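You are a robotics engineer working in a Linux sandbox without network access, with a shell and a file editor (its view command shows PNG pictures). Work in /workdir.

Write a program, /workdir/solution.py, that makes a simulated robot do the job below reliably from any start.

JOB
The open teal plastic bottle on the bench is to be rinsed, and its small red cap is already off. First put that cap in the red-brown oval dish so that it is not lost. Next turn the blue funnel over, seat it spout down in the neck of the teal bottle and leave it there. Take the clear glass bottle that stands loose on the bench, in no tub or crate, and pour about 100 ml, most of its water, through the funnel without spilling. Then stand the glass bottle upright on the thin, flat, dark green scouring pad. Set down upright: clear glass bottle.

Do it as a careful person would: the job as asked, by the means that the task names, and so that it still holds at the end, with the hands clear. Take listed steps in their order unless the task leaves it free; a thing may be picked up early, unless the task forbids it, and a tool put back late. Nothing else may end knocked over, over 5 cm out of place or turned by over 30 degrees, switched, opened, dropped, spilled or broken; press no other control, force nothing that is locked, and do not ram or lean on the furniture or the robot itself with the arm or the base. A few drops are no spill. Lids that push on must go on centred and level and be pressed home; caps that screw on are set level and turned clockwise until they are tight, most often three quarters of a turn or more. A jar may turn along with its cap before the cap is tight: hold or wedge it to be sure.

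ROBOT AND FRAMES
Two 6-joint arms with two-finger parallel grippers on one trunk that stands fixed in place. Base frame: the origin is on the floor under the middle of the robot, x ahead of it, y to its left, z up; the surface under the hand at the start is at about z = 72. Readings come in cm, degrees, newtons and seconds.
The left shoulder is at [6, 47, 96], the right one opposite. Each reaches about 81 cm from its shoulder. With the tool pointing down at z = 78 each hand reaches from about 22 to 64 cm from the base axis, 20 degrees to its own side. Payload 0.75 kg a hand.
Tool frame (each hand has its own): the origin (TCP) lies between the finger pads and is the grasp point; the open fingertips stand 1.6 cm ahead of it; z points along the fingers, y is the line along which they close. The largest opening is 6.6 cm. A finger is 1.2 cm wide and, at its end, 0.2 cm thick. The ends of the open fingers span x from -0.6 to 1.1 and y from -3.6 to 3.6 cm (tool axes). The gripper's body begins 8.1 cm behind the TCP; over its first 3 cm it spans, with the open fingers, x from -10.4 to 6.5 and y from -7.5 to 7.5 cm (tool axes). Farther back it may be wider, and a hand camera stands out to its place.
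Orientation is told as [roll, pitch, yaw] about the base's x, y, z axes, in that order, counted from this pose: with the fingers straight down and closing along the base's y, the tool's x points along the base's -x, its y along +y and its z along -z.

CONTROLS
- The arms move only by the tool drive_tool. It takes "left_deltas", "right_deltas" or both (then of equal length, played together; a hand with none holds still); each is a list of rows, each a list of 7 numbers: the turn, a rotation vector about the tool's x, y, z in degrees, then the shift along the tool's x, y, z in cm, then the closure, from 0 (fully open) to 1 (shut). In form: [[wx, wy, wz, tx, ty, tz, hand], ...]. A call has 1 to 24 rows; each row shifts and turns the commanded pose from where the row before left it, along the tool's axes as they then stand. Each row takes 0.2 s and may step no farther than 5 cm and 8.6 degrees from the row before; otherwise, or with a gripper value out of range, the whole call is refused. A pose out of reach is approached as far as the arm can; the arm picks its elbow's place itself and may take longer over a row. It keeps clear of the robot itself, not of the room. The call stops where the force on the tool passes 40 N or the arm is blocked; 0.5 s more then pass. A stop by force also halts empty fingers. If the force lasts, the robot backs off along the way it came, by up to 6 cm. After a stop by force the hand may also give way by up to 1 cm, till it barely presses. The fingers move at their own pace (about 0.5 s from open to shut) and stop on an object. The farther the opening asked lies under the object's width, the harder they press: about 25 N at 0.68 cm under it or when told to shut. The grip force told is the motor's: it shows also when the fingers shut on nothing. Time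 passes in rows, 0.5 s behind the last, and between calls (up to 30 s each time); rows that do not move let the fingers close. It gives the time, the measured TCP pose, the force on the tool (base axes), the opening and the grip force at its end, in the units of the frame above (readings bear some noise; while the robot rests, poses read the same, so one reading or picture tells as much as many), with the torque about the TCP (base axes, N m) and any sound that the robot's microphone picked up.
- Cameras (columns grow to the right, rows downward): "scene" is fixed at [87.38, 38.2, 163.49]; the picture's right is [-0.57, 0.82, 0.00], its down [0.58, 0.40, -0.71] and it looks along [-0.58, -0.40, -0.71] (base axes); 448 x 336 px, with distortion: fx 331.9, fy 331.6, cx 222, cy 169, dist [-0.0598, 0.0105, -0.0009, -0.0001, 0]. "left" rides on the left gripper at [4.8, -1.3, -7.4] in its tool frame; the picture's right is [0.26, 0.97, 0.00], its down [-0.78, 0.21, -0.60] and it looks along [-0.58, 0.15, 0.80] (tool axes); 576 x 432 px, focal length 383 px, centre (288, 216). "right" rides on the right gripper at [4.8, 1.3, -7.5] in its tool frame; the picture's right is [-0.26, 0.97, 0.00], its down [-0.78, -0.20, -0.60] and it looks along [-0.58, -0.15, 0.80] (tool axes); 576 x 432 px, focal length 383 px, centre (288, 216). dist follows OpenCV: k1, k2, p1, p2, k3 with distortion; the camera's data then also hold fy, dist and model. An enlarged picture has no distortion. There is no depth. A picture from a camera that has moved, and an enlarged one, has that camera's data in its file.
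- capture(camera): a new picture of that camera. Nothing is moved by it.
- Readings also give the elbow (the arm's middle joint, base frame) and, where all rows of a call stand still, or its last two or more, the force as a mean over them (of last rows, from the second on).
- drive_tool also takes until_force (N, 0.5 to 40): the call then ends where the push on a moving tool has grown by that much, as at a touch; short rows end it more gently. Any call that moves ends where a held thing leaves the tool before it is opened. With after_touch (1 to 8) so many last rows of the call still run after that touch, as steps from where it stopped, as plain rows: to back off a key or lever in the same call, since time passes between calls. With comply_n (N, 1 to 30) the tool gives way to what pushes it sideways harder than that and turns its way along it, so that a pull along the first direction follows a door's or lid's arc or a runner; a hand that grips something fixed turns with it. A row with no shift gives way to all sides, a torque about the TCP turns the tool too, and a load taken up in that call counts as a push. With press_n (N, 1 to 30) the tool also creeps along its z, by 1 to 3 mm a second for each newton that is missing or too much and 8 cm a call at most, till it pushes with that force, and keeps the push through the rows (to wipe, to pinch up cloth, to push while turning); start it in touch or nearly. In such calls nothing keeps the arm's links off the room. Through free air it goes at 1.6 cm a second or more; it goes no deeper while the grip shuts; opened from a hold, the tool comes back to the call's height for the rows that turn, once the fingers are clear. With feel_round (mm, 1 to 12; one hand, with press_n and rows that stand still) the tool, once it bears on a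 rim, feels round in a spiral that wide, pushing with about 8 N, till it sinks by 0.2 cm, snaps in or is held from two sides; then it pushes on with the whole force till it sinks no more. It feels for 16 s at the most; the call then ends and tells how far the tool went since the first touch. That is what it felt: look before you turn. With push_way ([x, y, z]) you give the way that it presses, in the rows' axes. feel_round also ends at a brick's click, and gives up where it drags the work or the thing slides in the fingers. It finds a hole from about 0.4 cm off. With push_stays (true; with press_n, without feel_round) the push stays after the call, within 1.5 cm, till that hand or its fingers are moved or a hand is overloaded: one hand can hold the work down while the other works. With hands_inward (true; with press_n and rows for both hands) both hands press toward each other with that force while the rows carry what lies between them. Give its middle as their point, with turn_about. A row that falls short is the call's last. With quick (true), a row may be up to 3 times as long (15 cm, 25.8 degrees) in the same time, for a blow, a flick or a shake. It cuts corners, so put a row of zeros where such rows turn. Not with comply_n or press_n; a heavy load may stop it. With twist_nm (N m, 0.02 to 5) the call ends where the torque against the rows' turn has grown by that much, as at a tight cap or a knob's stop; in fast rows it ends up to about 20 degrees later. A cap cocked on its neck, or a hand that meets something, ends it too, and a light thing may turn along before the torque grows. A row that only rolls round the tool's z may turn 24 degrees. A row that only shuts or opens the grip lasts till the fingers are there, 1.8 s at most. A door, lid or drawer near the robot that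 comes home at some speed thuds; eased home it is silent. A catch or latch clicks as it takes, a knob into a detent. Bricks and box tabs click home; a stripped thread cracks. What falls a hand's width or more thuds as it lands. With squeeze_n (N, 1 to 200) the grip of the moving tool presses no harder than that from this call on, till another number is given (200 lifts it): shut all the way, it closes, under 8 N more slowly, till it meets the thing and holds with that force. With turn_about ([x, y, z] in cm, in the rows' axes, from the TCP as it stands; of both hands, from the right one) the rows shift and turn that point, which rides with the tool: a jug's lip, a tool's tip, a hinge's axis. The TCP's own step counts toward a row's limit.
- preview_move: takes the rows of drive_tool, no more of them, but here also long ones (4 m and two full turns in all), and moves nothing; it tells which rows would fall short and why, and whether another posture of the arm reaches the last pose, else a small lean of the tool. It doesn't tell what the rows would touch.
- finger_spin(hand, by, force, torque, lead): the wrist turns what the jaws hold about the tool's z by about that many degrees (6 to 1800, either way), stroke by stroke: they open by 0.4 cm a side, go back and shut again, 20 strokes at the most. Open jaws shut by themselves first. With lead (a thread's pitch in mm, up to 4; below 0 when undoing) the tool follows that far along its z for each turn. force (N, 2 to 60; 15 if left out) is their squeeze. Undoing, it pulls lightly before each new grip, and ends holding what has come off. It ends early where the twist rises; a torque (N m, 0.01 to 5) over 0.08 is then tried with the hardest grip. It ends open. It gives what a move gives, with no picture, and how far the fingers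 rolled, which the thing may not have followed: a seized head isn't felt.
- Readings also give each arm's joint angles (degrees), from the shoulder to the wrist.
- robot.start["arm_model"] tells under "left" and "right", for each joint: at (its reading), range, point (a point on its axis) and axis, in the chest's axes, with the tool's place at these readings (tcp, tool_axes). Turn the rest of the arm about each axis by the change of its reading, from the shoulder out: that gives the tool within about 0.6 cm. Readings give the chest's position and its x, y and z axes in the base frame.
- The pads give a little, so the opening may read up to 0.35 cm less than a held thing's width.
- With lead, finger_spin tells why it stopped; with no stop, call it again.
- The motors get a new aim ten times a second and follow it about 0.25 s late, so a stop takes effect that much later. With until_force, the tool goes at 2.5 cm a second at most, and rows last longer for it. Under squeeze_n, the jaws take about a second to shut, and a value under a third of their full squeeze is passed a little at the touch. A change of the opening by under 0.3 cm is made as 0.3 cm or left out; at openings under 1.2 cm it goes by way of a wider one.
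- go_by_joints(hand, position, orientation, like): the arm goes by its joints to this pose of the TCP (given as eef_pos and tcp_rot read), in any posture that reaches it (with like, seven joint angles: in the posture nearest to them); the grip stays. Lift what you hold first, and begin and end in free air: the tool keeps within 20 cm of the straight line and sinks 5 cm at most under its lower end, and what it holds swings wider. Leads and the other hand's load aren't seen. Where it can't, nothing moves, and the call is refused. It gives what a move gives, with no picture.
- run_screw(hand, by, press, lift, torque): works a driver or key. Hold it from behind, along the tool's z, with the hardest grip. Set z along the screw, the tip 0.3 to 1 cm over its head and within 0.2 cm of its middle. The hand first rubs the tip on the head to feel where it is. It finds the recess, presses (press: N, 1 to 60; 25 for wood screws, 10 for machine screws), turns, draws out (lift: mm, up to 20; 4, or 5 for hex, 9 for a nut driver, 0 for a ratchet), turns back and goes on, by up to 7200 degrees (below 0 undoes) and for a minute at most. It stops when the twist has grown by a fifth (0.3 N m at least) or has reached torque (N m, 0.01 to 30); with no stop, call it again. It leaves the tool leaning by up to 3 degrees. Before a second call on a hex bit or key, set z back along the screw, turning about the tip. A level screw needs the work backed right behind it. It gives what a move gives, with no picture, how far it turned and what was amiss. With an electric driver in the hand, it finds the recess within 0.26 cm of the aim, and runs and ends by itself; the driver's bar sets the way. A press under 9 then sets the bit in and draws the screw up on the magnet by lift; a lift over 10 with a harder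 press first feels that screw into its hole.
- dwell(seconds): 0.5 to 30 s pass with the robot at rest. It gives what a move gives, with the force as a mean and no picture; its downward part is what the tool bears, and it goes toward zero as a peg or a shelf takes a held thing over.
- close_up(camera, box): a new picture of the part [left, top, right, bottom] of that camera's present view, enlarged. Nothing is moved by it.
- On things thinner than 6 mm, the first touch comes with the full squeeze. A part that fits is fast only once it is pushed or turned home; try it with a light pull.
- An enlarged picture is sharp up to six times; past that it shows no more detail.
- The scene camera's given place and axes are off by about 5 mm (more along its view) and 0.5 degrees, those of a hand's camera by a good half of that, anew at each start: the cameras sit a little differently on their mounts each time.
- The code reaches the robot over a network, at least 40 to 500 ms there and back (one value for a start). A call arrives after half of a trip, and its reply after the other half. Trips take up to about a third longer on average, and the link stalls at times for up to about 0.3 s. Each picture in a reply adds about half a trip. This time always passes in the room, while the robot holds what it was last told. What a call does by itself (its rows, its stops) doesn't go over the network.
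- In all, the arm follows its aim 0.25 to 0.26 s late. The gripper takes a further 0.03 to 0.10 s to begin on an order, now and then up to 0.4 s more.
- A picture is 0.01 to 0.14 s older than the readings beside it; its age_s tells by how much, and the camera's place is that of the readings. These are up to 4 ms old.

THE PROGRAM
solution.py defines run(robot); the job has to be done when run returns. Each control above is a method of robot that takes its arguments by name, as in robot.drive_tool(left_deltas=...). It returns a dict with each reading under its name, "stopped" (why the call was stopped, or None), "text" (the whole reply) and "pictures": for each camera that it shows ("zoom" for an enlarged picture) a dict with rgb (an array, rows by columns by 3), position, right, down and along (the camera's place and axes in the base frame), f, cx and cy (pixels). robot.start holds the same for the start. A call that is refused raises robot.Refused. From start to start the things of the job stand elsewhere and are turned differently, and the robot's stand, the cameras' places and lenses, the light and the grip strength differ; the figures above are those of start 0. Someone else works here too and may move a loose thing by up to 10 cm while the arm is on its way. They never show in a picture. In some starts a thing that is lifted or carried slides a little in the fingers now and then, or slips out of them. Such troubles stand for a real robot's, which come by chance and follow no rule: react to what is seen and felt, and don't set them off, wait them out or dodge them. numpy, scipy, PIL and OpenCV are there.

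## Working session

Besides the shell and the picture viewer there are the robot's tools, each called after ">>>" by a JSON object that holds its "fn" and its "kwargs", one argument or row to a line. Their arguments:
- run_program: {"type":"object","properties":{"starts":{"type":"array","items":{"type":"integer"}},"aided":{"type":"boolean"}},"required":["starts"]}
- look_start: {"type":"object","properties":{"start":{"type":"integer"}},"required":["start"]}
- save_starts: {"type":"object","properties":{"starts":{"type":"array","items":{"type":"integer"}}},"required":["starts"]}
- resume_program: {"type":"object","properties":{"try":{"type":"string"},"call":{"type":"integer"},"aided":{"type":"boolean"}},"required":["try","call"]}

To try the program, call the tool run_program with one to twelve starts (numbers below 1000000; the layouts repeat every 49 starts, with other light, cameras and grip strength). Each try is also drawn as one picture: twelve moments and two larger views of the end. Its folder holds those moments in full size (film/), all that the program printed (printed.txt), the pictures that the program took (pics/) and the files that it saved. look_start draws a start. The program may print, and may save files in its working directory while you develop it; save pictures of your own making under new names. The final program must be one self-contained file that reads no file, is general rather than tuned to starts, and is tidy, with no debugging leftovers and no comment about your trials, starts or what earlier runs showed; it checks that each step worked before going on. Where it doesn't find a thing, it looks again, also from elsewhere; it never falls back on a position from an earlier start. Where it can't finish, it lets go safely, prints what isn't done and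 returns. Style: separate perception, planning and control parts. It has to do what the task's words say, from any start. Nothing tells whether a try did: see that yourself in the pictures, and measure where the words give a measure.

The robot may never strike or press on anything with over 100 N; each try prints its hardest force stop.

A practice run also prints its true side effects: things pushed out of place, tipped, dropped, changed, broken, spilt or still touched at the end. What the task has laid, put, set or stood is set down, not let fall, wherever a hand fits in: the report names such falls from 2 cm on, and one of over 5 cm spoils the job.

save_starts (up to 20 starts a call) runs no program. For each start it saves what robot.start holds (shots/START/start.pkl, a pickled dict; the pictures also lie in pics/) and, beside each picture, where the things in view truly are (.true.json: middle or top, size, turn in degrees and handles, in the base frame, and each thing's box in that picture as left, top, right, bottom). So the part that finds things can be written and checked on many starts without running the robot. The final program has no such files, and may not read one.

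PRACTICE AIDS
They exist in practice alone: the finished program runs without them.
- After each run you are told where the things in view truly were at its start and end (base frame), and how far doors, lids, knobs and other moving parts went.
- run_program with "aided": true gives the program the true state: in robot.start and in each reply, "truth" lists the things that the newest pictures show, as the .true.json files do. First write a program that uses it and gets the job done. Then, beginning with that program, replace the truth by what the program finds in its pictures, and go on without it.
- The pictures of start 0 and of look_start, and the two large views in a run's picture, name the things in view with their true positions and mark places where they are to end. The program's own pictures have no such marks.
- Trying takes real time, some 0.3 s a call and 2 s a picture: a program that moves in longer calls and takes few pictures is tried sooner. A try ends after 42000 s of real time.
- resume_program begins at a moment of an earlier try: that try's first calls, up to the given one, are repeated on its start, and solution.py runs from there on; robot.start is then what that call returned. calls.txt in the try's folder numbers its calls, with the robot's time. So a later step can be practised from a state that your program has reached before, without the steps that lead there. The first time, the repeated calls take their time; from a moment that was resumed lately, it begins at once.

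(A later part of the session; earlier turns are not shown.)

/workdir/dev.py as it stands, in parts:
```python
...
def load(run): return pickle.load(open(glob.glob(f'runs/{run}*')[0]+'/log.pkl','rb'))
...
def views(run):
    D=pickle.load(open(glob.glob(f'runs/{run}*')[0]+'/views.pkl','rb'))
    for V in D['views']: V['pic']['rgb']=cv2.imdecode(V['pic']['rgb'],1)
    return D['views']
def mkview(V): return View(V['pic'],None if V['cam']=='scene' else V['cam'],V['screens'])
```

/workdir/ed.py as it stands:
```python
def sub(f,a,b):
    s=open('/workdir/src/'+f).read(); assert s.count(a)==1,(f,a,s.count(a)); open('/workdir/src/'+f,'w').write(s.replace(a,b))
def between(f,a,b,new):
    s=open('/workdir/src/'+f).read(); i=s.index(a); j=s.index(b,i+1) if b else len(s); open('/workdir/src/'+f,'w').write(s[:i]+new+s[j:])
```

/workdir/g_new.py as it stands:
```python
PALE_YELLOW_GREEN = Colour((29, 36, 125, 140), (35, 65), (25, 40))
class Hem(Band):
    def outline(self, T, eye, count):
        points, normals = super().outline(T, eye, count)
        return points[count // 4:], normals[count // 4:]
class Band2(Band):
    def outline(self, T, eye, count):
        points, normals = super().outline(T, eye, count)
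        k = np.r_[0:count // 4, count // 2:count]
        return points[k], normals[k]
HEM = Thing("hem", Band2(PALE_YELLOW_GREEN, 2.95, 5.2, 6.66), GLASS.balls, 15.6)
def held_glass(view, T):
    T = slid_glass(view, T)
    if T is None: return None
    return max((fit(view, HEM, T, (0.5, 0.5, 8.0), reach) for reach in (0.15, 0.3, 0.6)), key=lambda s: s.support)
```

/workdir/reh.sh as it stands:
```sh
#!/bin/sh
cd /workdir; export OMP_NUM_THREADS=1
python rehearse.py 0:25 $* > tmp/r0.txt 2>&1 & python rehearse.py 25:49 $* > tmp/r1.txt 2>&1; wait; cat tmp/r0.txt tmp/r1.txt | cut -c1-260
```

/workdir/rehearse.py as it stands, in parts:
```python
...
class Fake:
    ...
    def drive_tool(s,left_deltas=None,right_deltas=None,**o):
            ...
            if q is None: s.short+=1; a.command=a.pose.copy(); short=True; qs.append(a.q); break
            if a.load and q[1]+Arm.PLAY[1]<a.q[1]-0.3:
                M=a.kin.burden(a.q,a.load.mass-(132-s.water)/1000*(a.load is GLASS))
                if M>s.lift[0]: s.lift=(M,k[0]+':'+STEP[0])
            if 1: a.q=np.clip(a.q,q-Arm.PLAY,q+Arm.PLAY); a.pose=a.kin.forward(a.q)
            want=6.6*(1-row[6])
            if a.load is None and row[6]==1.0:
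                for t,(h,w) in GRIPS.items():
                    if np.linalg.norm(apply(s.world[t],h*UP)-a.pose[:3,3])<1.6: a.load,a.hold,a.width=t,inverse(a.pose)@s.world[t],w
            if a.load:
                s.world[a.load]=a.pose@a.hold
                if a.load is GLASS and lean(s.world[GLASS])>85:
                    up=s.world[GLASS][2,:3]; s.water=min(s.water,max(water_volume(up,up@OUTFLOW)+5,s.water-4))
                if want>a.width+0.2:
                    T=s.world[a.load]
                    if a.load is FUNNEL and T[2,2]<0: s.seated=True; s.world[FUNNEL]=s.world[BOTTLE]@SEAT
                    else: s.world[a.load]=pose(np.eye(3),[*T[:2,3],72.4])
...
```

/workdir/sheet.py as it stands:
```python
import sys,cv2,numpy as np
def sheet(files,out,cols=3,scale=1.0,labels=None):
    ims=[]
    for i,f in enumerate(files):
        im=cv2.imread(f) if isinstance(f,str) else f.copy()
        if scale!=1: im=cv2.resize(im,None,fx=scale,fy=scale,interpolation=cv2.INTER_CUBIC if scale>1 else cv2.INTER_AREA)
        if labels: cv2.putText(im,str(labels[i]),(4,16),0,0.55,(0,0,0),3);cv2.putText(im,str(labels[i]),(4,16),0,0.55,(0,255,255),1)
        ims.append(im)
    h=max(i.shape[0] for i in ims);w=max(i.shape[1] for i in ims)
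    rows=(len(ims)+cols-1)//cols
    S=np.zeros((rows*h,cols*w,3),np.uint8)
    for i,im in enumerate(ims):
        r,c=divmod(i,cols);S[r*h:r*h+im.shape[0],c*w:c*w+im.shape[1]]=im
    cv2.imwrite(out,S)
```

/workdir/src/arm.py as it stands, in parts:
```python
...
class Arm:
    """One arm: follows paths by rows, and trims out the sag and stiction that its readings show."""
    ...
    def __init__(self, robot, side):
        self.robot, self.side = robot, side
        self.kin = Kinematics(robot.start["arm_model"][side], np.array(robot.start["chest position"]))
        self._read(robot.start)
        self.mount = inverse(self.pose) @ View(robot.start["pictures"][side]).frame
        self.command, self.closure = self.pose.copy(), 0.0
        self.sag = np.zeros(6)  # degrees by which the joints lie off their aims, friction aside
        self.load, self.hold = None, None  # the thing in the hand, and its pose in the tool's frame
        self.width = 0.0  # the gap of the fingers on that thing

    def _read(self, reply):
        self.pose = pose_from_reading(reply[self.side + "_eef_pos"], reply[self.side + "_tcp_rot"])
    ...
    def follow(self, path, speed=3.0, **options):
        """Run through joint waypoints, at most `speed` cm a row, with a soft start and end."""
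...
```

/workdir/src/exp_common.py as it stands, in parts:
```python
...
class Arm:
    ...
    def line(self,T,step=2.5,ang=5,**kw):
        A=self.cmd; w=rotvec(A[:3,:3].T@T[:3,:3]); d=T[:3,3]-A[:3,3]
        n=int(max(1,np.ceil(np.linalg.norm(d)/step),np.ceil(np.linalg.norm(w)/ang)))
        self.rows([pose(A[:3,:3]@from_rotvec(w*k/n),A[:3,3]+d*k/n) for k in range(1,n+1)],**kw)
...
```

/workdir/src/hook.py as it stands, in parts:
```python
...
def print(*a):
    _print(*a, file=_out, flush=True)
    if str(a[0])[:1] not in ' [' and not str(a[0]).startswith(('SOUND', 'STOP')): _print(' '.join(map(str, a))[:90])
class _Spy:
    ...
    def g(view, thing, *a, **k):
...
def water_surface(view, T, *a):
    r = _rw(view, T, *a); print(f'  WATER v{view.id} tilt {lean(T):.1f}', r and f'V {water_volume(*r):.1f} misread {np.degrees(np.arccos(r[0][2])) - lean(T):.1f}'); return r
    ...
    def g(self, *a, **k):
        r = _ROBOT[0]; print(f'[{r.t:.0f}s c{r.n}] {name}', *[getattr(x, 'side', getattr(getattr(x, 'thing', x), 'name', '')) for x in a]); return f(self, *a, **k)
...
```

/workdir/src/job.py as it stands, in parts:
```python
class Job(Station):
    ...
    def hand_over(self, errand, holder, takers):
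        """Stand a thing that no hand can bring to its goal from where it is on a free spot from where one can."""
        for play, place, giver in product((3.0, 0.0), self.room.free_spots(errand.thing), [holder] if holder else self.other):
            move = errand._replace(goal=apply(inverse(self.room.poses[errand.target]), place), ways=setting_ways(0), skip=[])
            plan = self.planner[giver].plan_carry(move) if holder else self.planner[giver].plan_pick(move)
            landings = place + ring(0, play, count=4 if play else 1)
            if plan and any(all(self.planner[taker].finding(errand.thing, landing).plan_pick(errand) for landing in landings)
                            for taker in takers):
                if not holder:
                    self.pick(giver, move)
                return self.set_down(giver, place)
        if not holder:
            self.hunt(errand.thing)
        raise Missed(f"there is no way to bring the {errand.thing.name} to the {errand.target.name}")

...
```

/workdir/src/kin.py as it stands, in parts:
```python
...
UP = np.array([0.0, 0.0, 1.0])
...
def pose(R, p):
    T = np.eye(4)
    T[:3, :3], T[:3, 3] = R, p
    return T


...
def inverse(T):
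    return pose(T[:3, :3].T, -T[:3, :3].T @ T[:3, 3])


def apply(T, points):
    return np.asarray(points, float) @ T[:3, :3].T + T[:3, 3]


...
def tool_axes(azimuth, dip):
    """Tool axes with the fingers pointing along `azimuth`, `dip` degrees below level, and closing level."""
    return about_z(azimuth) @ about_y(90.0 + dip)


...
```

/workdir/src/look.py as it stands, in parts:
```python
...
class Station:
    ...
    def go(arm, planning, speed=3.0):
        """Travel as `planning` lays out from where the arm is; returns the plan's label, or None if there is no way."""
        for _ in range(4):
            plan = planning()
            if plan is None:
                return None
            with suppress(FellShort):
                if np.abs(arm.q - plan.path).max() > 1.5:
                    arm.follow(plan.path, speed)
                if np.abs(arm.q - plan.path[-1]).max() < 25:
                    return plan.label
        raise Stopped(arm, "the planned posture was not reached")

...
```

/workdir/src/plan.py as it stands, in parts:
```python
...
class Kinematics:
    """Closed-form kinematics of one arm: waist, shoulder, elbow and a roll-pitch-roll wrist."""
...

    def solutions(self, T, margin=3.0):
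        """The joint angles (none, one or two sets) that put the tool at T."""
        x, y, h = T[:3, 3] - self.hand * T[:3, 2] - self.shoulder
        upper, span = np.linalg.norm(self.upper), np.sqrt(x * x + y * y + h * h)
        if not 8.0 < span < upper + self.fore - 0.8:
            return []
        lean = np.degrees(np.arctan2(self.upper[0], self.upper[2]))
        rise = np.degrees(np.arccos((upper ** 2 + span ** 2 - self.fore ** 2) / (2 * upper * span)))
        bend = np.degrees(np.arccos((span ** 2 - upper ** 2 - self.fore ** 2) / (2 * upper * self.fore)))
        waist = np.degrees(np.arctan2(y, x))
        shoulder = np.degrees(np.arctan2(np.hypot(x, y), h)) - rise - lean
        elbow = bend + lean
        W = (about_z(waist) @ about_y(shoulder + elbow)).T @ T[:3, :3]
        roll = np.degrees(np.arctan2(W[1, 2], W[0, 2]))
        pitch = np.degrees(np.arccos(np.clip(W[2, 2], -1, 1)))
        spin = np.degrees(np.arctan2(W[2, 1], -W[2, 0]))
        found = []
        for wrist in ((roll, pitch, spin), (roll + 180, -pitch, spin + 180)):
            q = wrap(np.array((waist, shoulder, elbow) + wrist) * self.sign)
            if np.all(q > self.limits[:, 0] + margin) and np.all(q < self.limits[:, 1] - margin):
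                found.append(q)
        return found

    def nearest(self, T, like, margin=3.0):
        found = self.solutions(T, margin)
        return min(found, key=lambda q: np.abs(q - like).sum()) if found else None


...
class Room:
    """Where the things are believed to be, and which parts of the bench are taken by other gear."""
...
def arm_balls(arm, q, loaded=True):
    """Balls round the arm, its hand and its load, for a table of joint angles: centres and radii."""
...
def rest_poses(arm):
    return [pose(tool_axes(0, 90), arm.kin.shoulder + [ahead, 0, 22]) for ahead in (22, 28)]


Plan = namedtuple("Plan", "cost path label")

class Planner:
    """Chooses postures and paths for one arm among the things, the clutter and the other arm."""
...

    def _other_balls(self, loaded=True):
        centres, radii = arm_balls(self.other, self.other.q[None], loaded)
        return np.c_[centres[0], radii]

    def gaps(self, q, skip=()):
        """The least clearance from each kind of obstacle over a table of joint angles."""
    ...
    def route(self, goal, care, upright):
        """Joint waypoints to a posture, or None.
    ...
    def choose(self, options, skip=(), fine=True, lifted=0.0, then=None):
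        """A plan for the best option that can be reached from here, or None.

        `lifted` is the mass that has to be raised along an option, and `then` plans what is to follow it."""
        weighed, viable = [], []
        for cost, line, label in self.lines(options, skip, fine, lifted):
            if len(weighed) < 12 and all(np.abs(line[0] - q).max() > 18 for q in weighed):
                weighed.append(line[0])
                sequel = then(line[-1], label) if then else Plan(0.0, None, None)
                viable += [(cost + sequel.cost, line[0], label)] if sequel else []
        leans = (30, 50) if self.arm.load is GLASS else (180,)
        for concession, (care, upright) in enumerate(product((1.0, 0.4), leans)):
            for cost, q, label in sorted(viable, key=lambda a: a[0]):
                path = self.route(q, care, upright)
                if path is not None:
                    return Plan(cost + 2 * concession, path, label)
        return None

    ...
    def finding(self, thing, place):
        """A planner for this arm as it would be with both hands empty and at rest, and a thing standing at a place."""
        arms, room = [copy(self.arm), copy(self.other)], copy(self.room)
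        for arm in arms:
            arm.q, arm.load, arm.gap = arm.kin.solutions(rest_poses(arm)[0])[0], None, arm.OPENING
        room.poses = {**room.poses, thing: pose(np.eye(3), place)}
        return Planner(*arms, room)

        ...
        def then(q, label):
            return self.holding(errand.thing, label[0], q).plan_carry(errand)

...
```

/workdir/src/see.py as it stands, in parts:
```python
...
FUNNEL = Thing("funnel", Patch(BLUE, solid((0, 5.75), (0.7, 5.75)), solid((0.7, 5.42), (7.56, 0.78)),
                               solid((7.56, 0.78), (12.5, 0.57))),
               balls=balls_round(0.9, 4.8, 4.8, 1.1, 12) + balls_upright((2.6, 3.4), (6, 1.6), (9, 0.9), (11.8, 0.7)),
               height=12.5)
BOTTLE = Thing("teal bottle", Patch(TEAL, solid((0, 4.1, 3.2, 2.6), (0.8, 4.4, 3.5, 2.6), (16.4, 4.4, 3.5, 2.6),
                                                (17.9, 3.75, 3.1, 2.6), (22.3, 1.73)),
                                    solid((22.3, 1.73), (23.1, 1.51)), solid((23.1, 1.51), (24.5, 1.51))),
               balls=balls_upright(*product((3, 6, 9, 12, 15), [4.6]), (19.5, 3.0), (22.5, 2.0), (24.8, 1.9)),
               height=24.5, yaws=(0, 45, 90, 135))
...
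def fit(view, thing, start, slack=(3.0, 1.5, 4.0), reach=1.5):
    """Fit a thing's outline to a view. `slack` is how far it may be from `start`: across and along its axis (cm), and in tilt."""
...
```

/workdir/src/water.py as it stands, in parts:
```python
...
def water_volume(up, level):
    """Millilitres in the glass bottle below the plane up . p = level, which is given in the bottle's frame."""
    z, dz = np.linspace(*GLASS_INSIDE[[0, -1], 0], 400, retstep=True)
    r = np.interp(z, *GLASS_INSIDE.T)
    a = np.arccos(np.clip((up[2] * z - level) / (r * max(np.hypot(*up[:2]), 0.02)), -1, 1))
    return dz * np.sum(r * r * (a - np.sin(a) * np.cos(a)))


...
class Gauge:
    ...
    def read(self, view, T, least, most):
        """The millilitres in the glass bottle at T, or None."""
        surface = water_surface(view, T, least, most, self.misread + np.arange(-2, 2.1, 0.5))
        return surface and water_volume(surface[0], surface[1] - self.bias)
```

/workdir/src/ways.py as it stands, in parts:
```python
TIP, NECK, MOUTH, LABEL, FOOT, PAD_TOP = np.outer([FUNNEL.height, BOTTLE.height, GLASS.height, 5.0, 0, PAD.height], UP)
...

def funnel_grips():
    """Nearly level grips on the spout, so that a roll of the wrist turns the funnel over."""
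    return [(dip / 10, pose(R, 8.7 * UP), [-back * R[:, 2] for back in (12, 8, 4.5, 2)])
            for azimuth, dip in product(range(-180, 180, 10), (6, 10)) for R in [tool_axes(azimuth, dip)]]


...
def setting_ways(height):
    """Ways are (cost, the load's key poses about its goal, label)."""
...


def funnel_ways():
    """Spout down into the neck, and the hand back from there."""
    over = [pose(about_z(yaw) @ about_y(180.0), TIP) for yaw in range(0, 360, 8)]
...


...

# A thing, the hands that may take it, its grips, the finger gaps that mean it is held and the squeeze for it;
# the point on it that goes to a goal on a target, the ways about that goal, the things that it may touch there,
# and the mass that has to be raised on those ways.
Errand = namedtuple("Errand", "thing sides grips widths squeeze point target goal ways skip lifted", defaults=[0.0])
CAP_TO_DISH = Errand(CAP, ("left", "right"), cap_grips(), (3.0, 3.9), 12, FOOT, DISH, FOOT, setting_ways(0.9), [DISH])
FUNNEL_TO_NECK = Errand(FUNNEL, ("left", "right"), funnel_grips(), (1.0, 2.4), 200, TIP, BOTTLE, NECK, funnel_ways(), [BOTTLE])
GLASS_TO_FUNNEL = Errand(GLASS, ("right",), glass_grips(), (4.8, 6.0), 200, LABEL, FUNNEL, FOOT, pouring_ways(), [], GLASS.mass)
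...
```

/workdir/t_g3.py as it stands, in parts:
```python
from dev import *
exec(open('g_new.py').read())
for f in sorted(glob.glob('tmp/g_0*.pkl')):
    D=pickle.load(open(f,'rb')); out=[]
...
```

```bash
cd /workdir && cut -c1-330 runs/042_start224/trace.txt | awk '/PROBE upright/{f=1} f' | tail -60; grep OFFPATH runs/042_start223/trace.txt | cut -c1-400
```

```text
  PROBE upright true tilt 4.3 left 35.6 wanted 31.9 misread 2.0 bias -0.05
About 96 ml are poured.
[322s c196] stand_glass
  plan left 0.8 [  0. -11.  78.   0. 112.   0.] [42.3 46.  44.5 37.3 10.7] 0.0s
  plan right 6.4 [  37.   38.   94. -113.   38.  133.] [ 8.8 46.   8.8 23.7 21.4] 0.1s
[326s c197] line_up right glass bottle
  plan right 6.4 [  37.   38.   94. -113.   38.  133.] [ 8.8 46.   8.8 23.7 21.4] 0.1s
  v51 c199 in hand: [ 0.14 -0.   -0.66]
  plan left 3.9 [ 65.  53.  66. -69.  30.  88.] [ 6.4  6.  10.  13.2 29.8] 0.1s
  v52 c202 left track glass bottle: [ 59.89 -23.42  82.01] ax [-0.04 -0.02  1.  ] sup 0.85 vis 1.00 
  v52 c202 left track scouring pad: [ 65.69 -20.65  73.3 ] ax [-0.06 -0.03  1.  ] sup 0.99 vis 1.00 
  v53 c203 scene track glass bottle: [ 62.49 -26.18  79.14] ax [-0.02  0.22  0.98] sup 0.56 vis 1.00 
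  v53 c203 scene track scouring pad: [ 66.45 -17.69  74.6 ] ax [-0.11  0.01  0.99] sup 0.86 vis 1.00 
  OFFSET glass bottle -> scouring pad [ 4.31  3.67 -8.  ] expected [ 6.13 -0.06 -8.59]
  v54 c207 in hand: [ 0.14 -0.   -0.66]
  v55 c208 left track glass bottle: [ 64.76 -19.74  78.82] ax [-0.06 -0.02  1.  ] sup 0.69 vis 1.00 
  v55 c208 left track scouring pad: [ 65.66 -20.63  73.3 ] ax [-0.06 -0.03  1.  ] sup 0.99 vis 1.00 
  v56 c209 scene track glass bottle: [ 67.19 -22.09  75.39] ax [-0.04  0.22  0.98] sup 0.57 vis 1.00 
  v56 c209 scene track scouring pad: [ 66.53 -17.28  74.59] ax [-0.15 -0.07  0.99] sup 0.69 vis 1.00 
  OFFSET glass bottle -> scouring pad [-0.3  -0.15 -4.86] expected [ 0.05  0.04 -3.94]
[348s c211] let_go right    
The right arm stopped: a pose was out of reach.
[355s c215] recover 
[357s c217] stand_glass
  v57 c218 left track glass bottle: [ 65.52 -19.54  74.01] ax [-0.06 -0.07  1.  ] sup 0.62 vis 1.00 
  v57 c218 left track scouring pad: [ 68.68 -21.38  72.38] ax [-0.1  -0.02  1.  ] sup 0.73 vis 1.00 
  v58 c219 scene track glass bottle: [ 66.65 -18.64  73.33] ax [0.02 0.03 1.  ] sup 0.80 vis 1.00 
  v58 c219 scene track scouring pad: [ 66.43 -17.2   75.13] ax [-0.13  0.    0.99] sup 0.65 vis 1.00 
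  OFFSET glass bottle -> scouring pad [ 0.01 -0.63 -0.1 ] expected [-0.33 -0.18  0.01]
  plan left 1.9 [  0. -11.  78.   0. 112.   0.] [42.3 46.  44.5 37.3 10.7] 0.0s
  OFFPATH left [ 65.  53.  66. -70.  30.  88.] -> [[69.0, 33.0, 82.0, -64.0, 36.0, 84.0], [65.0, -11.0, 78.0, 0.0, 112.0, 0.0], [0.0, -11.0, 78.0, 0.0, 112.0, 0.0]] got [ 65.  54.  66. -70.  30.  88.] off [0.7 0.7] time: 358.5 | left_eef_pos: [43.29, -9.62, 82.66] | left_tcp_rot: [1.1, -54.7, -30.8] | left_ft_force: [-3.4, 5.4, 
  plan left 1.9 [  0. -11.  78.   0. 112.   0.] [42.3 46.  44.5 37.3 10.7] 0.0s
  OFFPATH left [ 65.  54.  66. -70.  30.  88.] -> [[69.0, 33.0, 82.0, -64.0, 35.0, 84.0], [65.0, -11.0, 78.0, 0.0, 112.0, 0.0], [0.0, -11.0, 78.0, 0.0, 112.0, 0.0]] got [ 65.  54.  66. -70.  30.  88.] off [0.6 0.6] time: 359.4 | left_eef_pos: [43.29, -9.62, 82.65] | left_tcp_rot: [1.1, -54.7, -30.8] | left_ft_force: [-2.7, 4.6, 
  plan left 1.9 [  0. -11.  78.   0. 112.   0.] [42.3 46.  44.5 37.3 10.7] 0.0s
  OFFPATH left [ 65.  54.  66. -70.  30.  88.] -> [[69.0, 34.0, 82.0, -64.0, 35.0, 84.0], [65.0, -11.0, 78.0, 0.0, 112.0, 0.0], [0.0, -11.0, 78.0, 0.0, 112.0, 0.0]] got [ 65.  54.  66. -70.  30.  88.] off [0.6 0.6] time: 360.2 | left_eef_pos: [43.29, -9.62, 82.64] | left_tcp_rot: [1.1, -54.7, -30.8] | left_ft_force: [-2.7, 4.4, 
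  plan left 1.9 [  0. -11.  78.   0. 112.   0.] [42.3 46.  44.5 37.3 10.7] 0.0s
  OFFPATH left [ 65.  54.  66. -70.  30.  88.] -> [[69.0, 34.0, 82.0, -64.0, 35.0, 84.0], [65.0, -11.0, 78.0, 0.0, 112.0, 0.0], [0.0, -11.0, 78.0, 0.0, 112.0, 0.0]] got [ 65.  54.  66. -70.  30.  88.] off [0.6 0.6] time: 361.1 | left_eef_pos: [43.3, -9.62, 82.63] | left_tcp_rot: [1.1, -54.7, -30.8] | left_ft_force: [-2.4, 4.4, 3
The left arm stopped: the planned posture was not reached.
[361s c223] recover 
[367s c227] stand_glass
  v59 c228 left track glass bottle: NONE
  v59 c228 left track scouring pad: [ 65.78 -21.    73.51] ax [-0.06 -0.02  1.  ] sup 0.64 vis 1.00 
  v60 c229 scene track glass bottle: [ 66.63 -18.52  73.47] ax [0.02 0.03 1.  ] sup 0.80 vis 1.00 
  v60 c229 scene track scouring pad: [ 66.46 -17.56  74.74] ax [-0.13  0.01  0.99] sup 0.65 vis 1.00 
  OFFSET glass bottle -> scouring pad [-0.23  0.97  1.76] expected [-0.33 -0.18  0.01]
  plan left 1.9 [  0. -11.  78.   0. 112.   0.] [42.3 46.  44.5 37.3 10.7] 0.0s
  plan right 2.3 [  0. -11.  78.   0. 112.   0.] [43.2 46.  44.5 37.3 29.1] 0.0s
The job is done.
  plan right 6.4 [  -9.   34.   91.   53.   63. -113.] [22.1 46.  12.6 30.2  8.1] 0.1s
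  plan right 1.4 [  0. -11.  78.   0. 112.   0.] [43.2 46.  44.5 37.3 29.1] 0.0s
  OFFPATH right [ 12. -63. 152.   9.  79. -33.] -> [[12.0, -63.0, 152.0, 9.0, 79.0, -33.0], [-47.0, 7.0, 145.0, -150.0, -94.0, 15.0], [-32.0, 39.0, 127.0, -135.0, -80.0, 10.0]] got [ -46.    5.  146. -142.  -89.   11.] off [0.2 1. ] time: 201.3 | left_eef_pos: [34.07, 47.12, 117.79] | left_tcp_rot: [-0.2, 0.4, 0.0] | left_ft_force: [2.1, 0.6, -0.3] | left_ft_torque: [0.04, -0.08, 0.05] | left_fing
  OFFPATH right [ 11.  46.  98. -65. -50.  34.] -> [[7.0, -1.0, 110.0, -99.0, -49.0, 80.0], [0.0, -11.0, 78.0, 0.0, 112.0, 0.0], [0.0, -11.0, 78.0, 0.0, 112.0, 0.0]] got [  3.  -4. 103. -46.  -1.  34.] off [1.4 1.6] time: 447.8 | left_eef_pos: [34.58, 47.07, 118.03] | left_tcp_rot: [-0.5, 0.2, -0.7] | left_ft_force: [9.9, -0.4, 6.7] | left_ft_torque: [-0.08, -0.27, 0.01] | left_finger_gap: 6.6 | l
```

```bash
cd /workdir && sed -n 211,228p runs/042_start224/calls.txt | cut -c1-420; cat runs/042_start224/printed.txt; python - <<'E'
import pickle
D=pickle.load(open('/workdir/runs/042_start224/views.pkl','rb'))['extra']
for r in D:
    if 205<=r[0]<=228: print(r)
E
```

```text
211 348.1 s drive_tool
212 350.3 s drive_tool
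213 352.1 s drive_tool
214 353.8 s drive_tool
215 355.2 s drive_tool
216 356.0 s drive_tool
217 357.0 s drive_tool
218 357.2 s capture
219 357.4 s close_up
220 358.5 s drive_tool
221 359.4 s drive_tool
222 360.2 s drive_tool
223 361.1 s drive_tool
224 361.9 s drive_tool
225 363.7 s drive_tool
226 365.7 s drive_tool
227 367.4 s drive_tool
228 367.5 s capture
About 96 ml are poured.
The right arm stopped: a pose was out of reach.
The left arm stopped: the planned posture was not reached.
The job is done.
(205, 'right', [37.1, 49.5, 0.0, 78.9, -108.6, 36.8, 127.6], [-15.7, -12.4, 3.6], [-0.16, -0.29, -0.17], None, 5, 5.56)
(206, 'right', [37.2, 51.8, 0.0, 75.7, -107.6, 36.4, 126.2], [-16.7, -12.4, 3.3], [-0.16, -0.26, -0.16], None, 1, 5.56)
(210, 'right', [37.3, 54.9, 0.0, 75.4, -111.4, 37.6, 131.0], [-12.0, -9.7, 5.0], [0.13, 0.26, 0.12], None, 7, 5.56)
(211, 'right', [37.3, 58.4, 0.0, 73.9, -114.8, 38.8, 134.9], [-13.9, -9.5, 9.5], [0.13, 0.43, 0.13], None, 10, 5.56)
(212, 'right', [37.2, 58.5, 0.0, 73.8, -114.9, 38.9, 135.2], [-13.5, -10.0, 9.2], [0.12, 0.22, 0.09], None, 4, 6.58)
(213, 'right', [39.0, 56.5, 0.0, 80.4, -116.7, 41.8, 139.3], [15.2, 11.2, -12.4], [0.13, 0.35, 0.11], None, 6, 6.58)
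(214, 'right', [41.0, 53.0, 0.0, 86.8, -118.8, 44.8, 143.9], [15.3, 10.5, -13.4], [0.11, 0.36, 0.13], None, 5, 6.58)
(215, 'right', [42.2, 51.5, 0.0, 90.1, -118.8, 46.2, 145.4], [13.8, 9.9, -13.6], [-0.01, 0.25, 0.28], None, 5, 6.58)
(216, 'right', [42.2, 51.5, 0.0, 90.1, -118.8, 46.2, 145.4], [13.2, 9.5, -12.4], [-0.02, 0.25, 0.28], None, 1, 6.58)
(217, 'right', [42.3, 51.4, 0.0, 90.2, -118.8, 46.2, 145.4], [13.2, 10.6, -12.4], [-0.02, 0.22, 0.27], None, 6, 6.58)
(220, 'left', [64.6, 53.6, 0.0, 65.8, -69.5, 30.0, 87.9], [-3.4, 5.4, 2.6], [0.04, -0.05, 0.13], None, 24, 6.61)
(221, 'left', [64.6, 53.7, 0.0, 65.8, -69.5, 30.0, 87.9], [-2.7, 4.6, 4.0], [0.03, -0.04, 0.09], None, 24, 6.61)
(222, 'left', [64.6, 53.7, 0.0, 65.8, -69.5, 30.0, 87.9], [-2.7, 4.4, 2.4], [0.03, -0.07, 0.1], None, 24, 6.61)
(223, 'left', [64.6, 53.7, 0.0, 65.8, -69.5, 30.0, 87.9], [-2.4, 4.4, 3.4], [0.09, -0.05, 0.08], None, 24, 6.61)
(224, 'left', [64.6, 53.7, 0.0, 65.8, -69.5, 30.0, 87.9], [-1.9, 4.6, 2.9], [0.04, -0.08, 0.06], None, 1, 6.61)
(225, 'left', [65.6, 50.5, 0.0, 72.4, -72.5, 30.5, 91.9], [10.2, -17.9, -10.0], [-0.22, 0.21, -0.28], None, 6, 6.61)
(226, 'left', [67.6, 43.8, 0.0, 78.7, -74.3, 31.8, 95.5], [8.6, -16.8, -7.4], [-0.18, 0.18, -0.25], None, 7, 6.61)
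(227, 'left', [69.0, 39.4, 0.0, 84.3, -76.1, 32.2, 98.3], [8.0, -17.6, -8.0], [-0.18, 0.25, -0.27], None, 5, 6.61)
```

View /workdir/runs/042_start224/film.png

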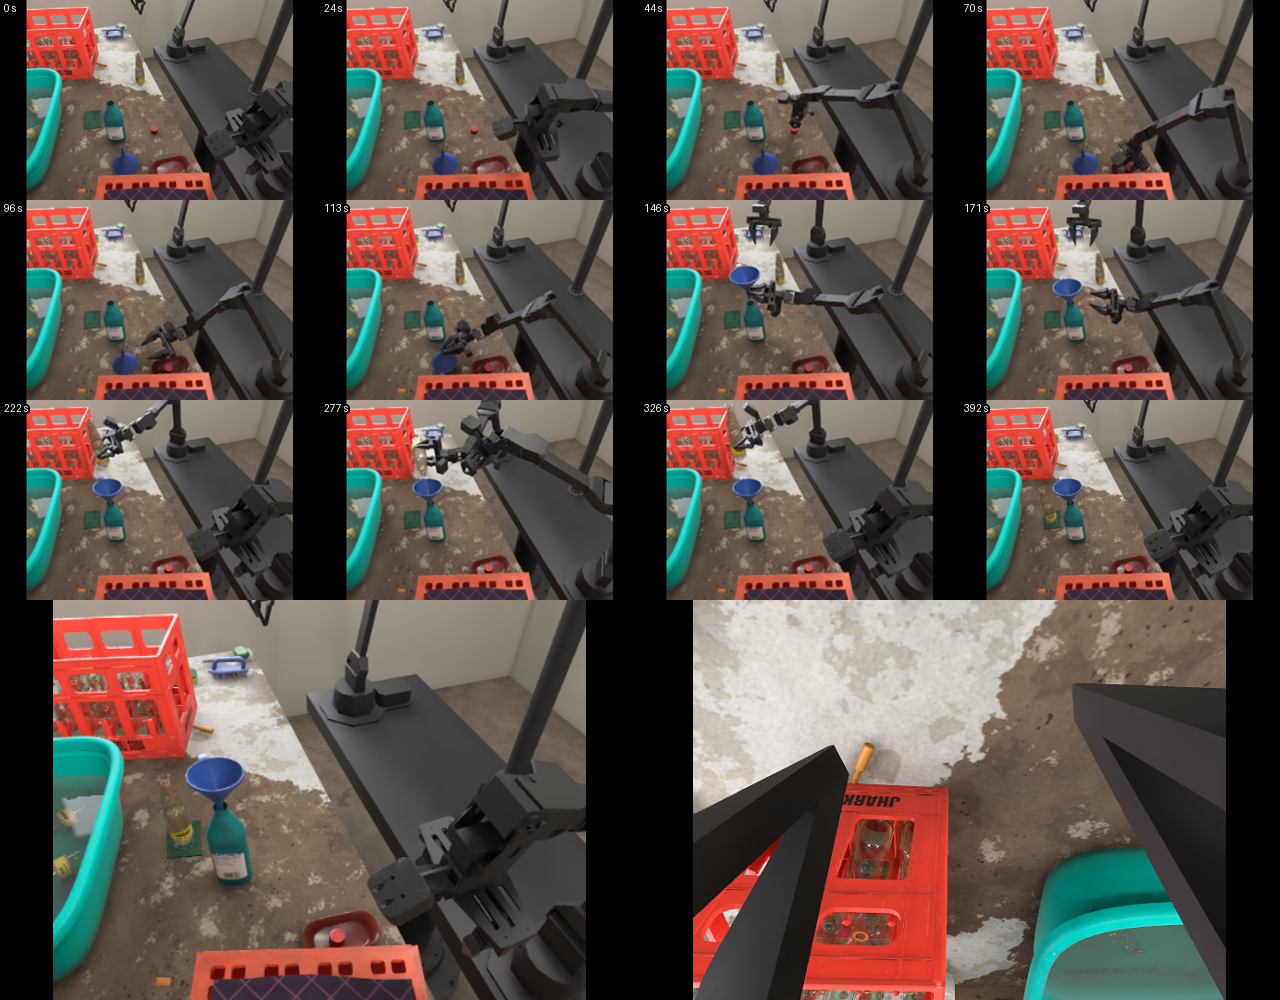

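```bash
cd /workdir && cat > t_gap.py <<'E'
from dev import *
START=pickle.load(open('shots/0/start.pkl','rb'))
class D: start=START
L,R=Arm(D,'left'),Arm(D,'right'); room=Room()
L.q=np.array([64.6,53.6,65.8,-69.5,30,87.9])
for q in ([37.3,58.4,73.9,-114.8,38.8,134.9],[41.0,53.0,86.8,-118.8,44.8,143.9],[42.2,51.5,90.1,-118.8,46.2,145.4]):
    R.q=np.array(q); print(Planner(R,L,room).gaps(R.q))
    a,ra=arm_balls(R,R.q[None]); b,rb=arm_balls(L,L.q[None]); d=cdist(a[0],b[0])-ra[:,None]-rb; i,j=np.unravel_index(d.argmin(),d.shape); print(i,j,a[0][i],b[0][j])
E
python t_gap.py
python - <<'E'
# least gap between the arms in all recent runs
import sys; sys.path.insert(0,'/workdir')
import os; os.chdir('/workdir')
exec(open('dev.py').read())
START=pickle.load(open('shots/0/start.pkl','rb'))
class D: start=START
for run in sorted(glob.glob('runs/04[12]*')):
    A={k:Arm(D,k) for k in ('left','right')}; room=Room(); g=[]
    for r in pickle.load(open(run+'/views.pkl','rb'))['extra']:
        A[r[1]].q=np.array(r[2])[Kinematics.JOINTS]; g.append((round(Planner(A['left'],A['right'],room).gaps(A['left'].q)[1],1),r[0]))
    print(run,min(g))
E
```

```text
[46.    3.04  4.34 20.46 -4.  ]
13 17 [ 47.36 -16.17  86.13] [ 41.78 -12.72  82.02]
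[46.    0.33  4.34 18.42 -4.  ]
13 18 [ 42.3  -16.22  86.07] [ 39.44 -12.08  83.55]
[46.   -0.2   4.43 17.55 -4.  ]
13 18 [ 40.85 -16.22  86.18] [ 39.44 -12.08  83.55]
runs/041_start101 (np.float64(13.5), 80)
runs/041_start102 (np.float64(12.2), 216)
runs/041_start109 (np.float64(4.5), 205)
runs/041_start127 (np.float64(14.1), 157)
runs/041_start138 (np.float64(16.8), 228)
runs/041_start59 (np.float64(10.7), 161)
runs/041_start60 (np.float64(9.4), 208)
runs/041_start94 (np.float64(2.9), 227)
runs/042_start215 (np.float64(10.1), 85)
runs/042_start216 (np.float64(10.0), 85)
runs/042_start217 (np.float64(14.9), 207)
runs/042_start218 (np.float64(11.5), 78)
runs/042_start220 (np.float64(10.0), 92)
runs/042_start221 (np.float64(13.8), 74)
runs/042_start222 (np.float64(3.3), 206)
runs/042_start223 (np.float64(15.1), 246)
runs/042_start224 (np.float64(-0.2), 217)
runs/042_start225 (np.float64(4.9), 219)
runs/042_start226 (np.float64(12.0), 87)
runs/042_start230 (np.float64(29.2), 3)
```

```bash
cd /workdir && cat ed.py && mkdir -p old/v5 && cp src/*.py old/v5/ && python - <<'E'
from ed import *
sub('plan.py','Plan = namedtuple("Plan", "cost path label")','Plan = namedtuple("Plan", "cost path line label")  # the path leads to the first posture of the line')
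sub('plan.py','''    def _other_balls(self, loaded=True):
        centres, radii = arm_balls(self.other, self.other.q[None], loaded)
        return np.c_[centres[0], radii]
''','''    def _other_balls(self, ahead=True):
        """Balls round the other arm; with `ahead`, also round its load and along the line that it is about to follow."""
        centres, radii = arm_balls(self.other, np.vstack([self.other.q, *self.other.ahead * ahead]), ahead)
        return np.c_[centres.reshape(-1, 3), np.tile(radii, len(centres))]
''')
sub('plan.py','''sequel = then(line[-1], label) if then else Plan(0.0, None, None)
                viable += [(cost + sequel.cost, line[0], label)] if sequel else []''','''sequel = then(line[-1], label) if then else Plan(0.0, None, None, None)
                viable += [(cost + sequel.cost, line, label)] if sequel else []''')
sub('plan.py','''            for cost, q, label in sorted(viable, key=lambda a: a[0]):
                path = self.route(q, care, upright)
                if path is not None:
                    return Plan(cost + 2 * concession, path, label)''','''            for cost, line, label in sorted(viable, key=lambda a: a[0]):
                path = self.route(line[0], care, upright)
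                if path is not None:
                    return Plan(cost + 2 * concession, path, line, label)''')
sub('plan.py','''            arm.q, arm.load, arm.gap = arm.kin.solutions(rest_poses(arm)[0])[0], None, arm.OPENING''','''            arm.q, arm.ahead, arm.load, arm.gap = arm.kin.solutions(rest_poses(arm)[0])[0], [], None, arm.OPENING''')
sub('plan.py','def solutions(self, T, margin=3.0)','def solutions(self, T, margin=2.0)')
sub('plan.py','def nearest(self, T, like, margin=3.0)','def nearest(self, T, like, margin=2.0)')
sub('arm.py','''        self.width = 0.0  # the gap of the fingers on that thing
''','''        self.width = 0.0  # the gap of the fingers on that thing
        self.ahead = []  # postures that it is planned to take
''')
sub('look.py','''                    return plan.label
''','''                    arm.ahead = list(plan.line[:0:-1 - len(plan.line) // 8])
                    return plan.label
''')
sub('ways.py','''def funnel_grips():
    """Nearly level grips on the spout, so that a roll of the wrist turns the funnel over."""
    return [(dip / 10, pose(R, 8.7 * UP), [-back * R[:, 2] for back in (12, 8, 4.5, 2)])
            for azimuth, dip in product(range(-180, 180, 10), (6, 10)) for R in [tool_axes(azimuth, dip)]]''','''def funnel_grips(dips, height):
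    """Grips on the spout. From a nearly level one a roll of the wrist turns the funnel over; a steeper one reaches farther."""
    return [(dip / 10, pose(R, height * UP), [-back * R[:, 2] for back in (12, 8, 4.5, 2)])
            for azimuth, dip in product(range(-180, 180, 10), dips) for R in [tool_axes(azimuth, dip)]]''')
between('ways.py','# A thing, the hands that may','CAP_TO_DISH =','''# A thing, the hands that may take it, its grips, the finger gaps that mean it is held and the squeeze for it;
# the point on it that goes to a goal on a target, the ways about that goal and the things that it may touch there;
# the mass that has to be raised on those ways, and further grips that serve only to fetch it nearer.
Errand = namedtuple("Errand", "thing sides grips widths squeeze point target goal ways skip lifted far_grips", defaults=[0.0, []])
''')
sub('ways.py','''FUNNEL_TO_NECK = Errand(FUNNEL, ("left", "right"), funnel_grips(), (1.0, 2.4), 200, TIP, BOTTLE, NECK, funnel_ways(), [BOTTLE])''','''FUNNEL_TO_NECK = Errand(FUNNEL, ("left", "right"), funnel_grips((6, 10), 8.7), (1.0, 2.4), 200, TIP, BOTTLE, NECK, funnel_ways(),
                        [BOTTLE], far_grips=funnel_grips((22,), 10.2))''')
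sub('job.py','''            move = errand._replace(goal=apply(inverse(self.room.poses[errand.target]), place), ways=setting_ways(0), skip=[])
''','''            move = errand._replace(grips=errand.grips + errand.far_grips, ways=setting_ways(0), skip=[],
                                   goal=apply(inverse(self.room.poses[errand.target]), place))
''')
E
sed -n '/^# A thing, the hands/,$p' src/ways.py
sed -i 's/if np.linalg.norm(apply(s.world\[t\],h\*UP)-a.pose\[:3,3\])<1.6:/if np.linalg.norm(apply(s.world[t],h*UP)-a.pose[:3,3])<1.9:/' rehearse.py
sed -i "s/^START=pickle/for _a in sys.argv:\n    if _a.startswith('put='): _s,_n,_x,_y=_a[4:].split(','); LAY[int(_s)][next(k for k in LAY[int(_s)] if k.startswith(_n))][:2,3]=float(_x),float(_y)\nSTART=pickle/" rehearse.py
python rehearse.py 34 v put=34,funnel,66.9,3.0 | cut -c1-150 | head -60
```

```text
def sub(f,a,b):
    s=open('/workdir/src/'+f).read(); assert s.count(a)==1,(f,a,s.count(a)); open('/workdir/src/'+f,'w').write(s.replace(a,b))
def between(f,a,b,new):
    s=open('/workdir/src/'+f).read(); i=s.index(a); j=s.index(b,i+1) if b else len(s); open('/workdir/src/'+f,'w').write(s[:i]+new+s[j:])
# A thing, the hands that may take it, its grips, the finger gaps that mean it is held and the squeeze for it;
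# the point on it that goes to a goal on a target, the ways about that goal and the things that it may touch there;
# the mass that has to be raised on those ways, and further grips that serve only to fetch it nearer.
Errand = namedtuple("Errand", "thing sides grips widths squeeze point target goal ways skip lifted far_grips", defaults=[0.0, []])
CAP_TO_DISH = Errand(CAP, ("left", "right"), cap_grips(), (3.0, 3.9), 12, FOOT, DISH, FOOT, setting_ways(0.9), [DISH])
FUNNEL_TO_NECK = Errand(FUNNEL, ("left", "right"), funnel_grips((6, 10), 8.7), (1.0, 2.4), 200, TIP, BOTTLE, NECK, funnel_ways(),
                        [BOTTLE], far_grips=funnel_grips((22,), 10.2))
GLASS_TO_FUNNEL = Errand(GLASS, ("right",), glass_grips(), (4.8, 6.0), 200, LABEL, FUNNEL, FOOT, pouring_ways(), [], GLASS.mass)
GLASS_TO_PAD = Errand(GLASS, ("right", "left"), glass_grips(), (4.8, 6.0), 200, FOOT, PAD, PAD_TOP, None, [PAD])
[0s c0] survey
  plan left 1.9 [ 53.   8.  66.   4. 109.  55.] [46.  46.  39.8 30.4  3.8]
  plan right 2.1 [ 39.   1.  75.  -1. 109.  -6.] [46.  27.  39.7 31.3  3.7]
  plan left 1.9 [ 23.   1.  75.   4. 107.  54.] [46.  42.6 39.8 34.   3.8]
  plan right 1.9 [ 17.   5.  69. -21. 111. -80.] [46.  46.  41.7 37.2  5.7]
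[14s c4] cap_into_dish
[14s c4] inspect left oval dish
[14s c4] rest right
  plan right 0.7 [  0. -11.  78.   0. 112.   0.] [22.7 46.  44.5 37.3 24.6]
  plan left 0.9 [ 67.  27.  79. -12.  84. 129.] [16.7 42.4 19.1 10.6 31.3]
[21s c6] rest left
  plan left 1.4 [  0. -11.  78.   0. 112.   0.] [45.  46.  44.5 37.3  9.6]
[26s c7] rest right
  plan left 5.5 [55. 40. 70.  0. 70.  5.] [ 9.2 44.3 11.  14.6 27.4]
  plan right None
[26s c7] pick left 
[26s c7] inspect left red cap
[26s c7] rest right
  plan left 0.9 [ 56.   2. 116.   1.  47.  -5.] [15.7 46.  18.7 10.4 27.6]
  plan left 5.3 [ 55.  40.  70.   0.  70. -10.] [ 9.3 43.1 11.  14.1 27.4]
[32s c9] close_in left red cap   
[47s c22] rest left
[47s c22] rest right
  plan left 3.7 [ 46.  15. 115.  -0.  50. -14.] [24.8 46.   9.3 10.8 23.8]
[47s c22] rest right
  plan left 3.7 [ 46.  15. 115.  -0.  50. -14.] [24.8 46.   9.3 10.8 23.8]
[60s c33] seat_funnel
[60s c33] rest left
  plan left 0.9 [  0. -11.  78.   0. 112.   0.] [45.  46.  44.5 37.3  9.6]
[64s c34] rest right
  plan left None
  plan right None
[64s c34] hand_over   
  plan left 22.8 [ 27.  42.  89. -52. -28.  39.] [16.7 46.  11.6 25.8 14.4]
  plan left 5.4 [  18.   48.  111.  114.   74. -160.] [ 3.9 46.   4.3 18.8 10.1]
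  plan left 5.4 [  12.   49.  107.   99.   80. -156.] [ 5.  46.   4.3 19.5  6.6]
  plan left 5.3 [  16.   51.   99.   92.   82. -150.] [ 5.  46.   4.3 20.3  8.8]
  plan left 5.4 [  21.   50.  103.  106.   75. -154.] [ 4.3 46.   4.3 19.5 11.4]
[64s c34] pick left 
[64s c34] inspect left funnel
[64s c34] rest right
  plan left 1.9 [ 34.  27.  85.   9.  39. -17.] [18.4 46.  18.2 30.1 19.7]
  plan left 21.6 [  27.   42.   90.  129.   28. -141.] [16.6 46.  11.6 25.7 14.6]
[73s c36] close_in left funnel   
[91s c50] set_down left 
[91s c50] rest right
  plan left 9.4 [  30.   43.   78.   76.   69. -116.] [ 8.5 46.   8.2 21.2 16.8]
[109s c58] rest left
  plan left 1.6 [  0. -11.  78.   0. 112.   0.] [45.  46.  44.5 37.3  9.6]
[115s c60] rest right
  plan left 5.3 [  16.   49.  105.  102.   77. -155.] [ 4.6 46.   4.3 19.6  8.9]
  plan right 4.8 [ 56.  44. 123.   7. -71.  -1.] [ 5.3 46.   4.3  3.6 37.7]
[115s c60] pick left 
[115s c60] inspect left funnel
[115s c60] rest right
  plan left 0.8 [ 47.   8. 101.   4.  56. -15.] [16.5 46.  22.3 18.1 25.9]
  plan left 5.0 [  17.   49.  105.  102.   77. -155.] [ 4.5 46.   4.3 19.6  9. ]
[124s c62] close_in left funnel   
[138s c76] rest left
[138s c76] rest right
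```

```bash
cd /workdir && (./reh.sh q > tmp/reh_a.txt 2>&1; cat tmp/reh_a.txt)
```

```text
11 ok  326s llr  LIFT 12.4 r:tip (10)
16 ok  314s llr  LIFT 11.3 r:tip (11)
bad 0
29 ok  336s llr  things -0.5 r:back_away (12)
45 ok  341s llr  LIFT 11.6 r:tip (11)
bad 0
```

```bash
cd /workdir && cat > t_g5.py <<'E'
from dev import *
exec(open('g_new.py').read())
for f in sorted(glob.glob('tmp/g_0*.pkl')):
    D=pickle.load(open(f,'rb')); out=[]
    for V in D['stand']:
        V['pic']['rgb']=cv2.imdecode(V['pic']['rgb'],1); v=mkview(V); T=V['seen'][0][2]
        if T is None: out.append('x'); continue
        T2=T.copy(); 
        S=fit(v,HEM,T,(0.5,0.5,2.0),0.3)
        r=[]
        for TT in (T,S.T):
            # in the bottle's frame the water is level
            v2=copy(v); A=inverse(TT); v2.frame=A@v.frame; v2.eye=v2.frame[:3,3]
            s=water_surface(v2,np.eye(4),100,200,[0]); r.append('%5.1f'%water_volume(*s) if s else '  -  ')
        out.append('/'.join(r)+' s%.2f'%S.support)
    print(f[6:-4].replace('start','').ljust(8),*out,sep='  ')
E
python t_g5.py
```

```text
031_107   132.1/132.1 s1.00  132.1/132.1 s1.00  131.5/131.5 s1.00
031_108   132.7/132.1 s0.81  132.1/132.1 s0.87  132.1/132.1 s0.85
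031_110   132.1/132.1 s0.97  131.5/131.5 s0.99  131.5/131.5 s0.90
031_112   132.1/131.5 s0.99  132.1/131.5 s0.99  131.5/131.5 s0.96
031_138   132.1/132.1 s0.92  132.1/131.5 s0.98  132.1/131.5 s0.98
036_100   131.5/131.5 s1.00  132.1/131.5 s1.00  132.1/131.5 s1.00
036_104   132.1/132.1 s0.97  132.1/132.1 s0.92  132.1/132.1 s0.98
036_106   131.5/131.5 s1.00  132.1/131.5 s1.00  131.5/131.5 s0.98
036_107   132.1/132.1 s1.00  132.1/132.1 s1.00  131.5/131.5 s0.99
036_109   132.7/132.1 s0.81  132.1/132.1 s0.78  132.1/132.1 s0.79
036_111   132.1/131.5 s0.84  132.1/131.5 s0.84  131.5/131.5 s0.96
036_116   132.1/131.5 s0.92  131.5/131.5 s0.98  131.5/131.5 s1.00
036_127   132.1/132.1 s0.99  132.1/131.5 s0.98  132.1/131.5 s0.97
036_138   132.1/131.5 s0.97  132.1/131.5 s0.97  132.1/131.5 s0.98
037_102   132.7/132.1 s0.87  132.1/132.1 s0.87  132.1/132.1 s0.83
037_105   131.5/131.5 s0.87  131.5/131.5 s0.87  131.5/131.5 s0.88
037_127   132.1/132.1 s0.98  132.1/132.1 s0.98  132.1/132.1 s0.97
041_101   131.5/131.5 s1.00  132.1/131.5 s0.99  132.1/132.1 s0.98
041_102   132.7/132.1 s0.84  132.1/132.1 s0.86  131.5/131.5 s0.84
041_109   132.1/132.1 s0.77  132.1/132.1 s0.79  132.1/132.1 s0.79
041_138   132.1/132.1 s0.97  132.1/132.1 s0.97  132.1/131.5 s0.97
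041_59    132.1/132.1 s0.86  132.1/132.1 s0.83  132.1/131.5 s0.87
041_60    132.7/132.1 s0.83  132.1/132.1 s0.82  132.1/132.1 s0.82
041_94    132.1/132.1 s0.96  132.1/131.5 s0.98  132.1/131.5 s0.98
042_215   132.1/131.5 s0.99  132.1/131.5 s0.97  131.5/131.5 s1.00
042_216   132.1/132.1 s0.95  132.1/132.1 s1.00  132.1/132.1 s1.00
042_217   131.5/131.5 s1.00  132.1/131.5 s1.00  131.5/131.5 s1.00
042_218   132.1/131.5 s0.77  132.1/131.5 s0.70  131.5/130.3 s0.63
042_220   132.1/132.1 s0.79  132.1/132.1 s0.81  132.1/132.1 s0.79
042_221   132.1/131.5 s0.83  132.1/131.5 s0.85  131.5/131.5 s0.84
042_222   131.5/131.5 s1.00  131.5/131.5 s1.00  132.1/131.5 s1.00
042_223   132.1/131.5 s0.90  132.1/131.5 s0.90  131.5/131.5 s0.99
042_224   132.1/132.1 s0.80  132.1/132.1 s0.80  131.5/131.5 s0.79
042_225   132.1/132.1 s0.97  132.1/132.1 s1.00  132.1/132.1 s0.94
042_226   131.5/131.5 s0.97  131.5/131.5 s0.99  132.1/132.1 s1.00
```

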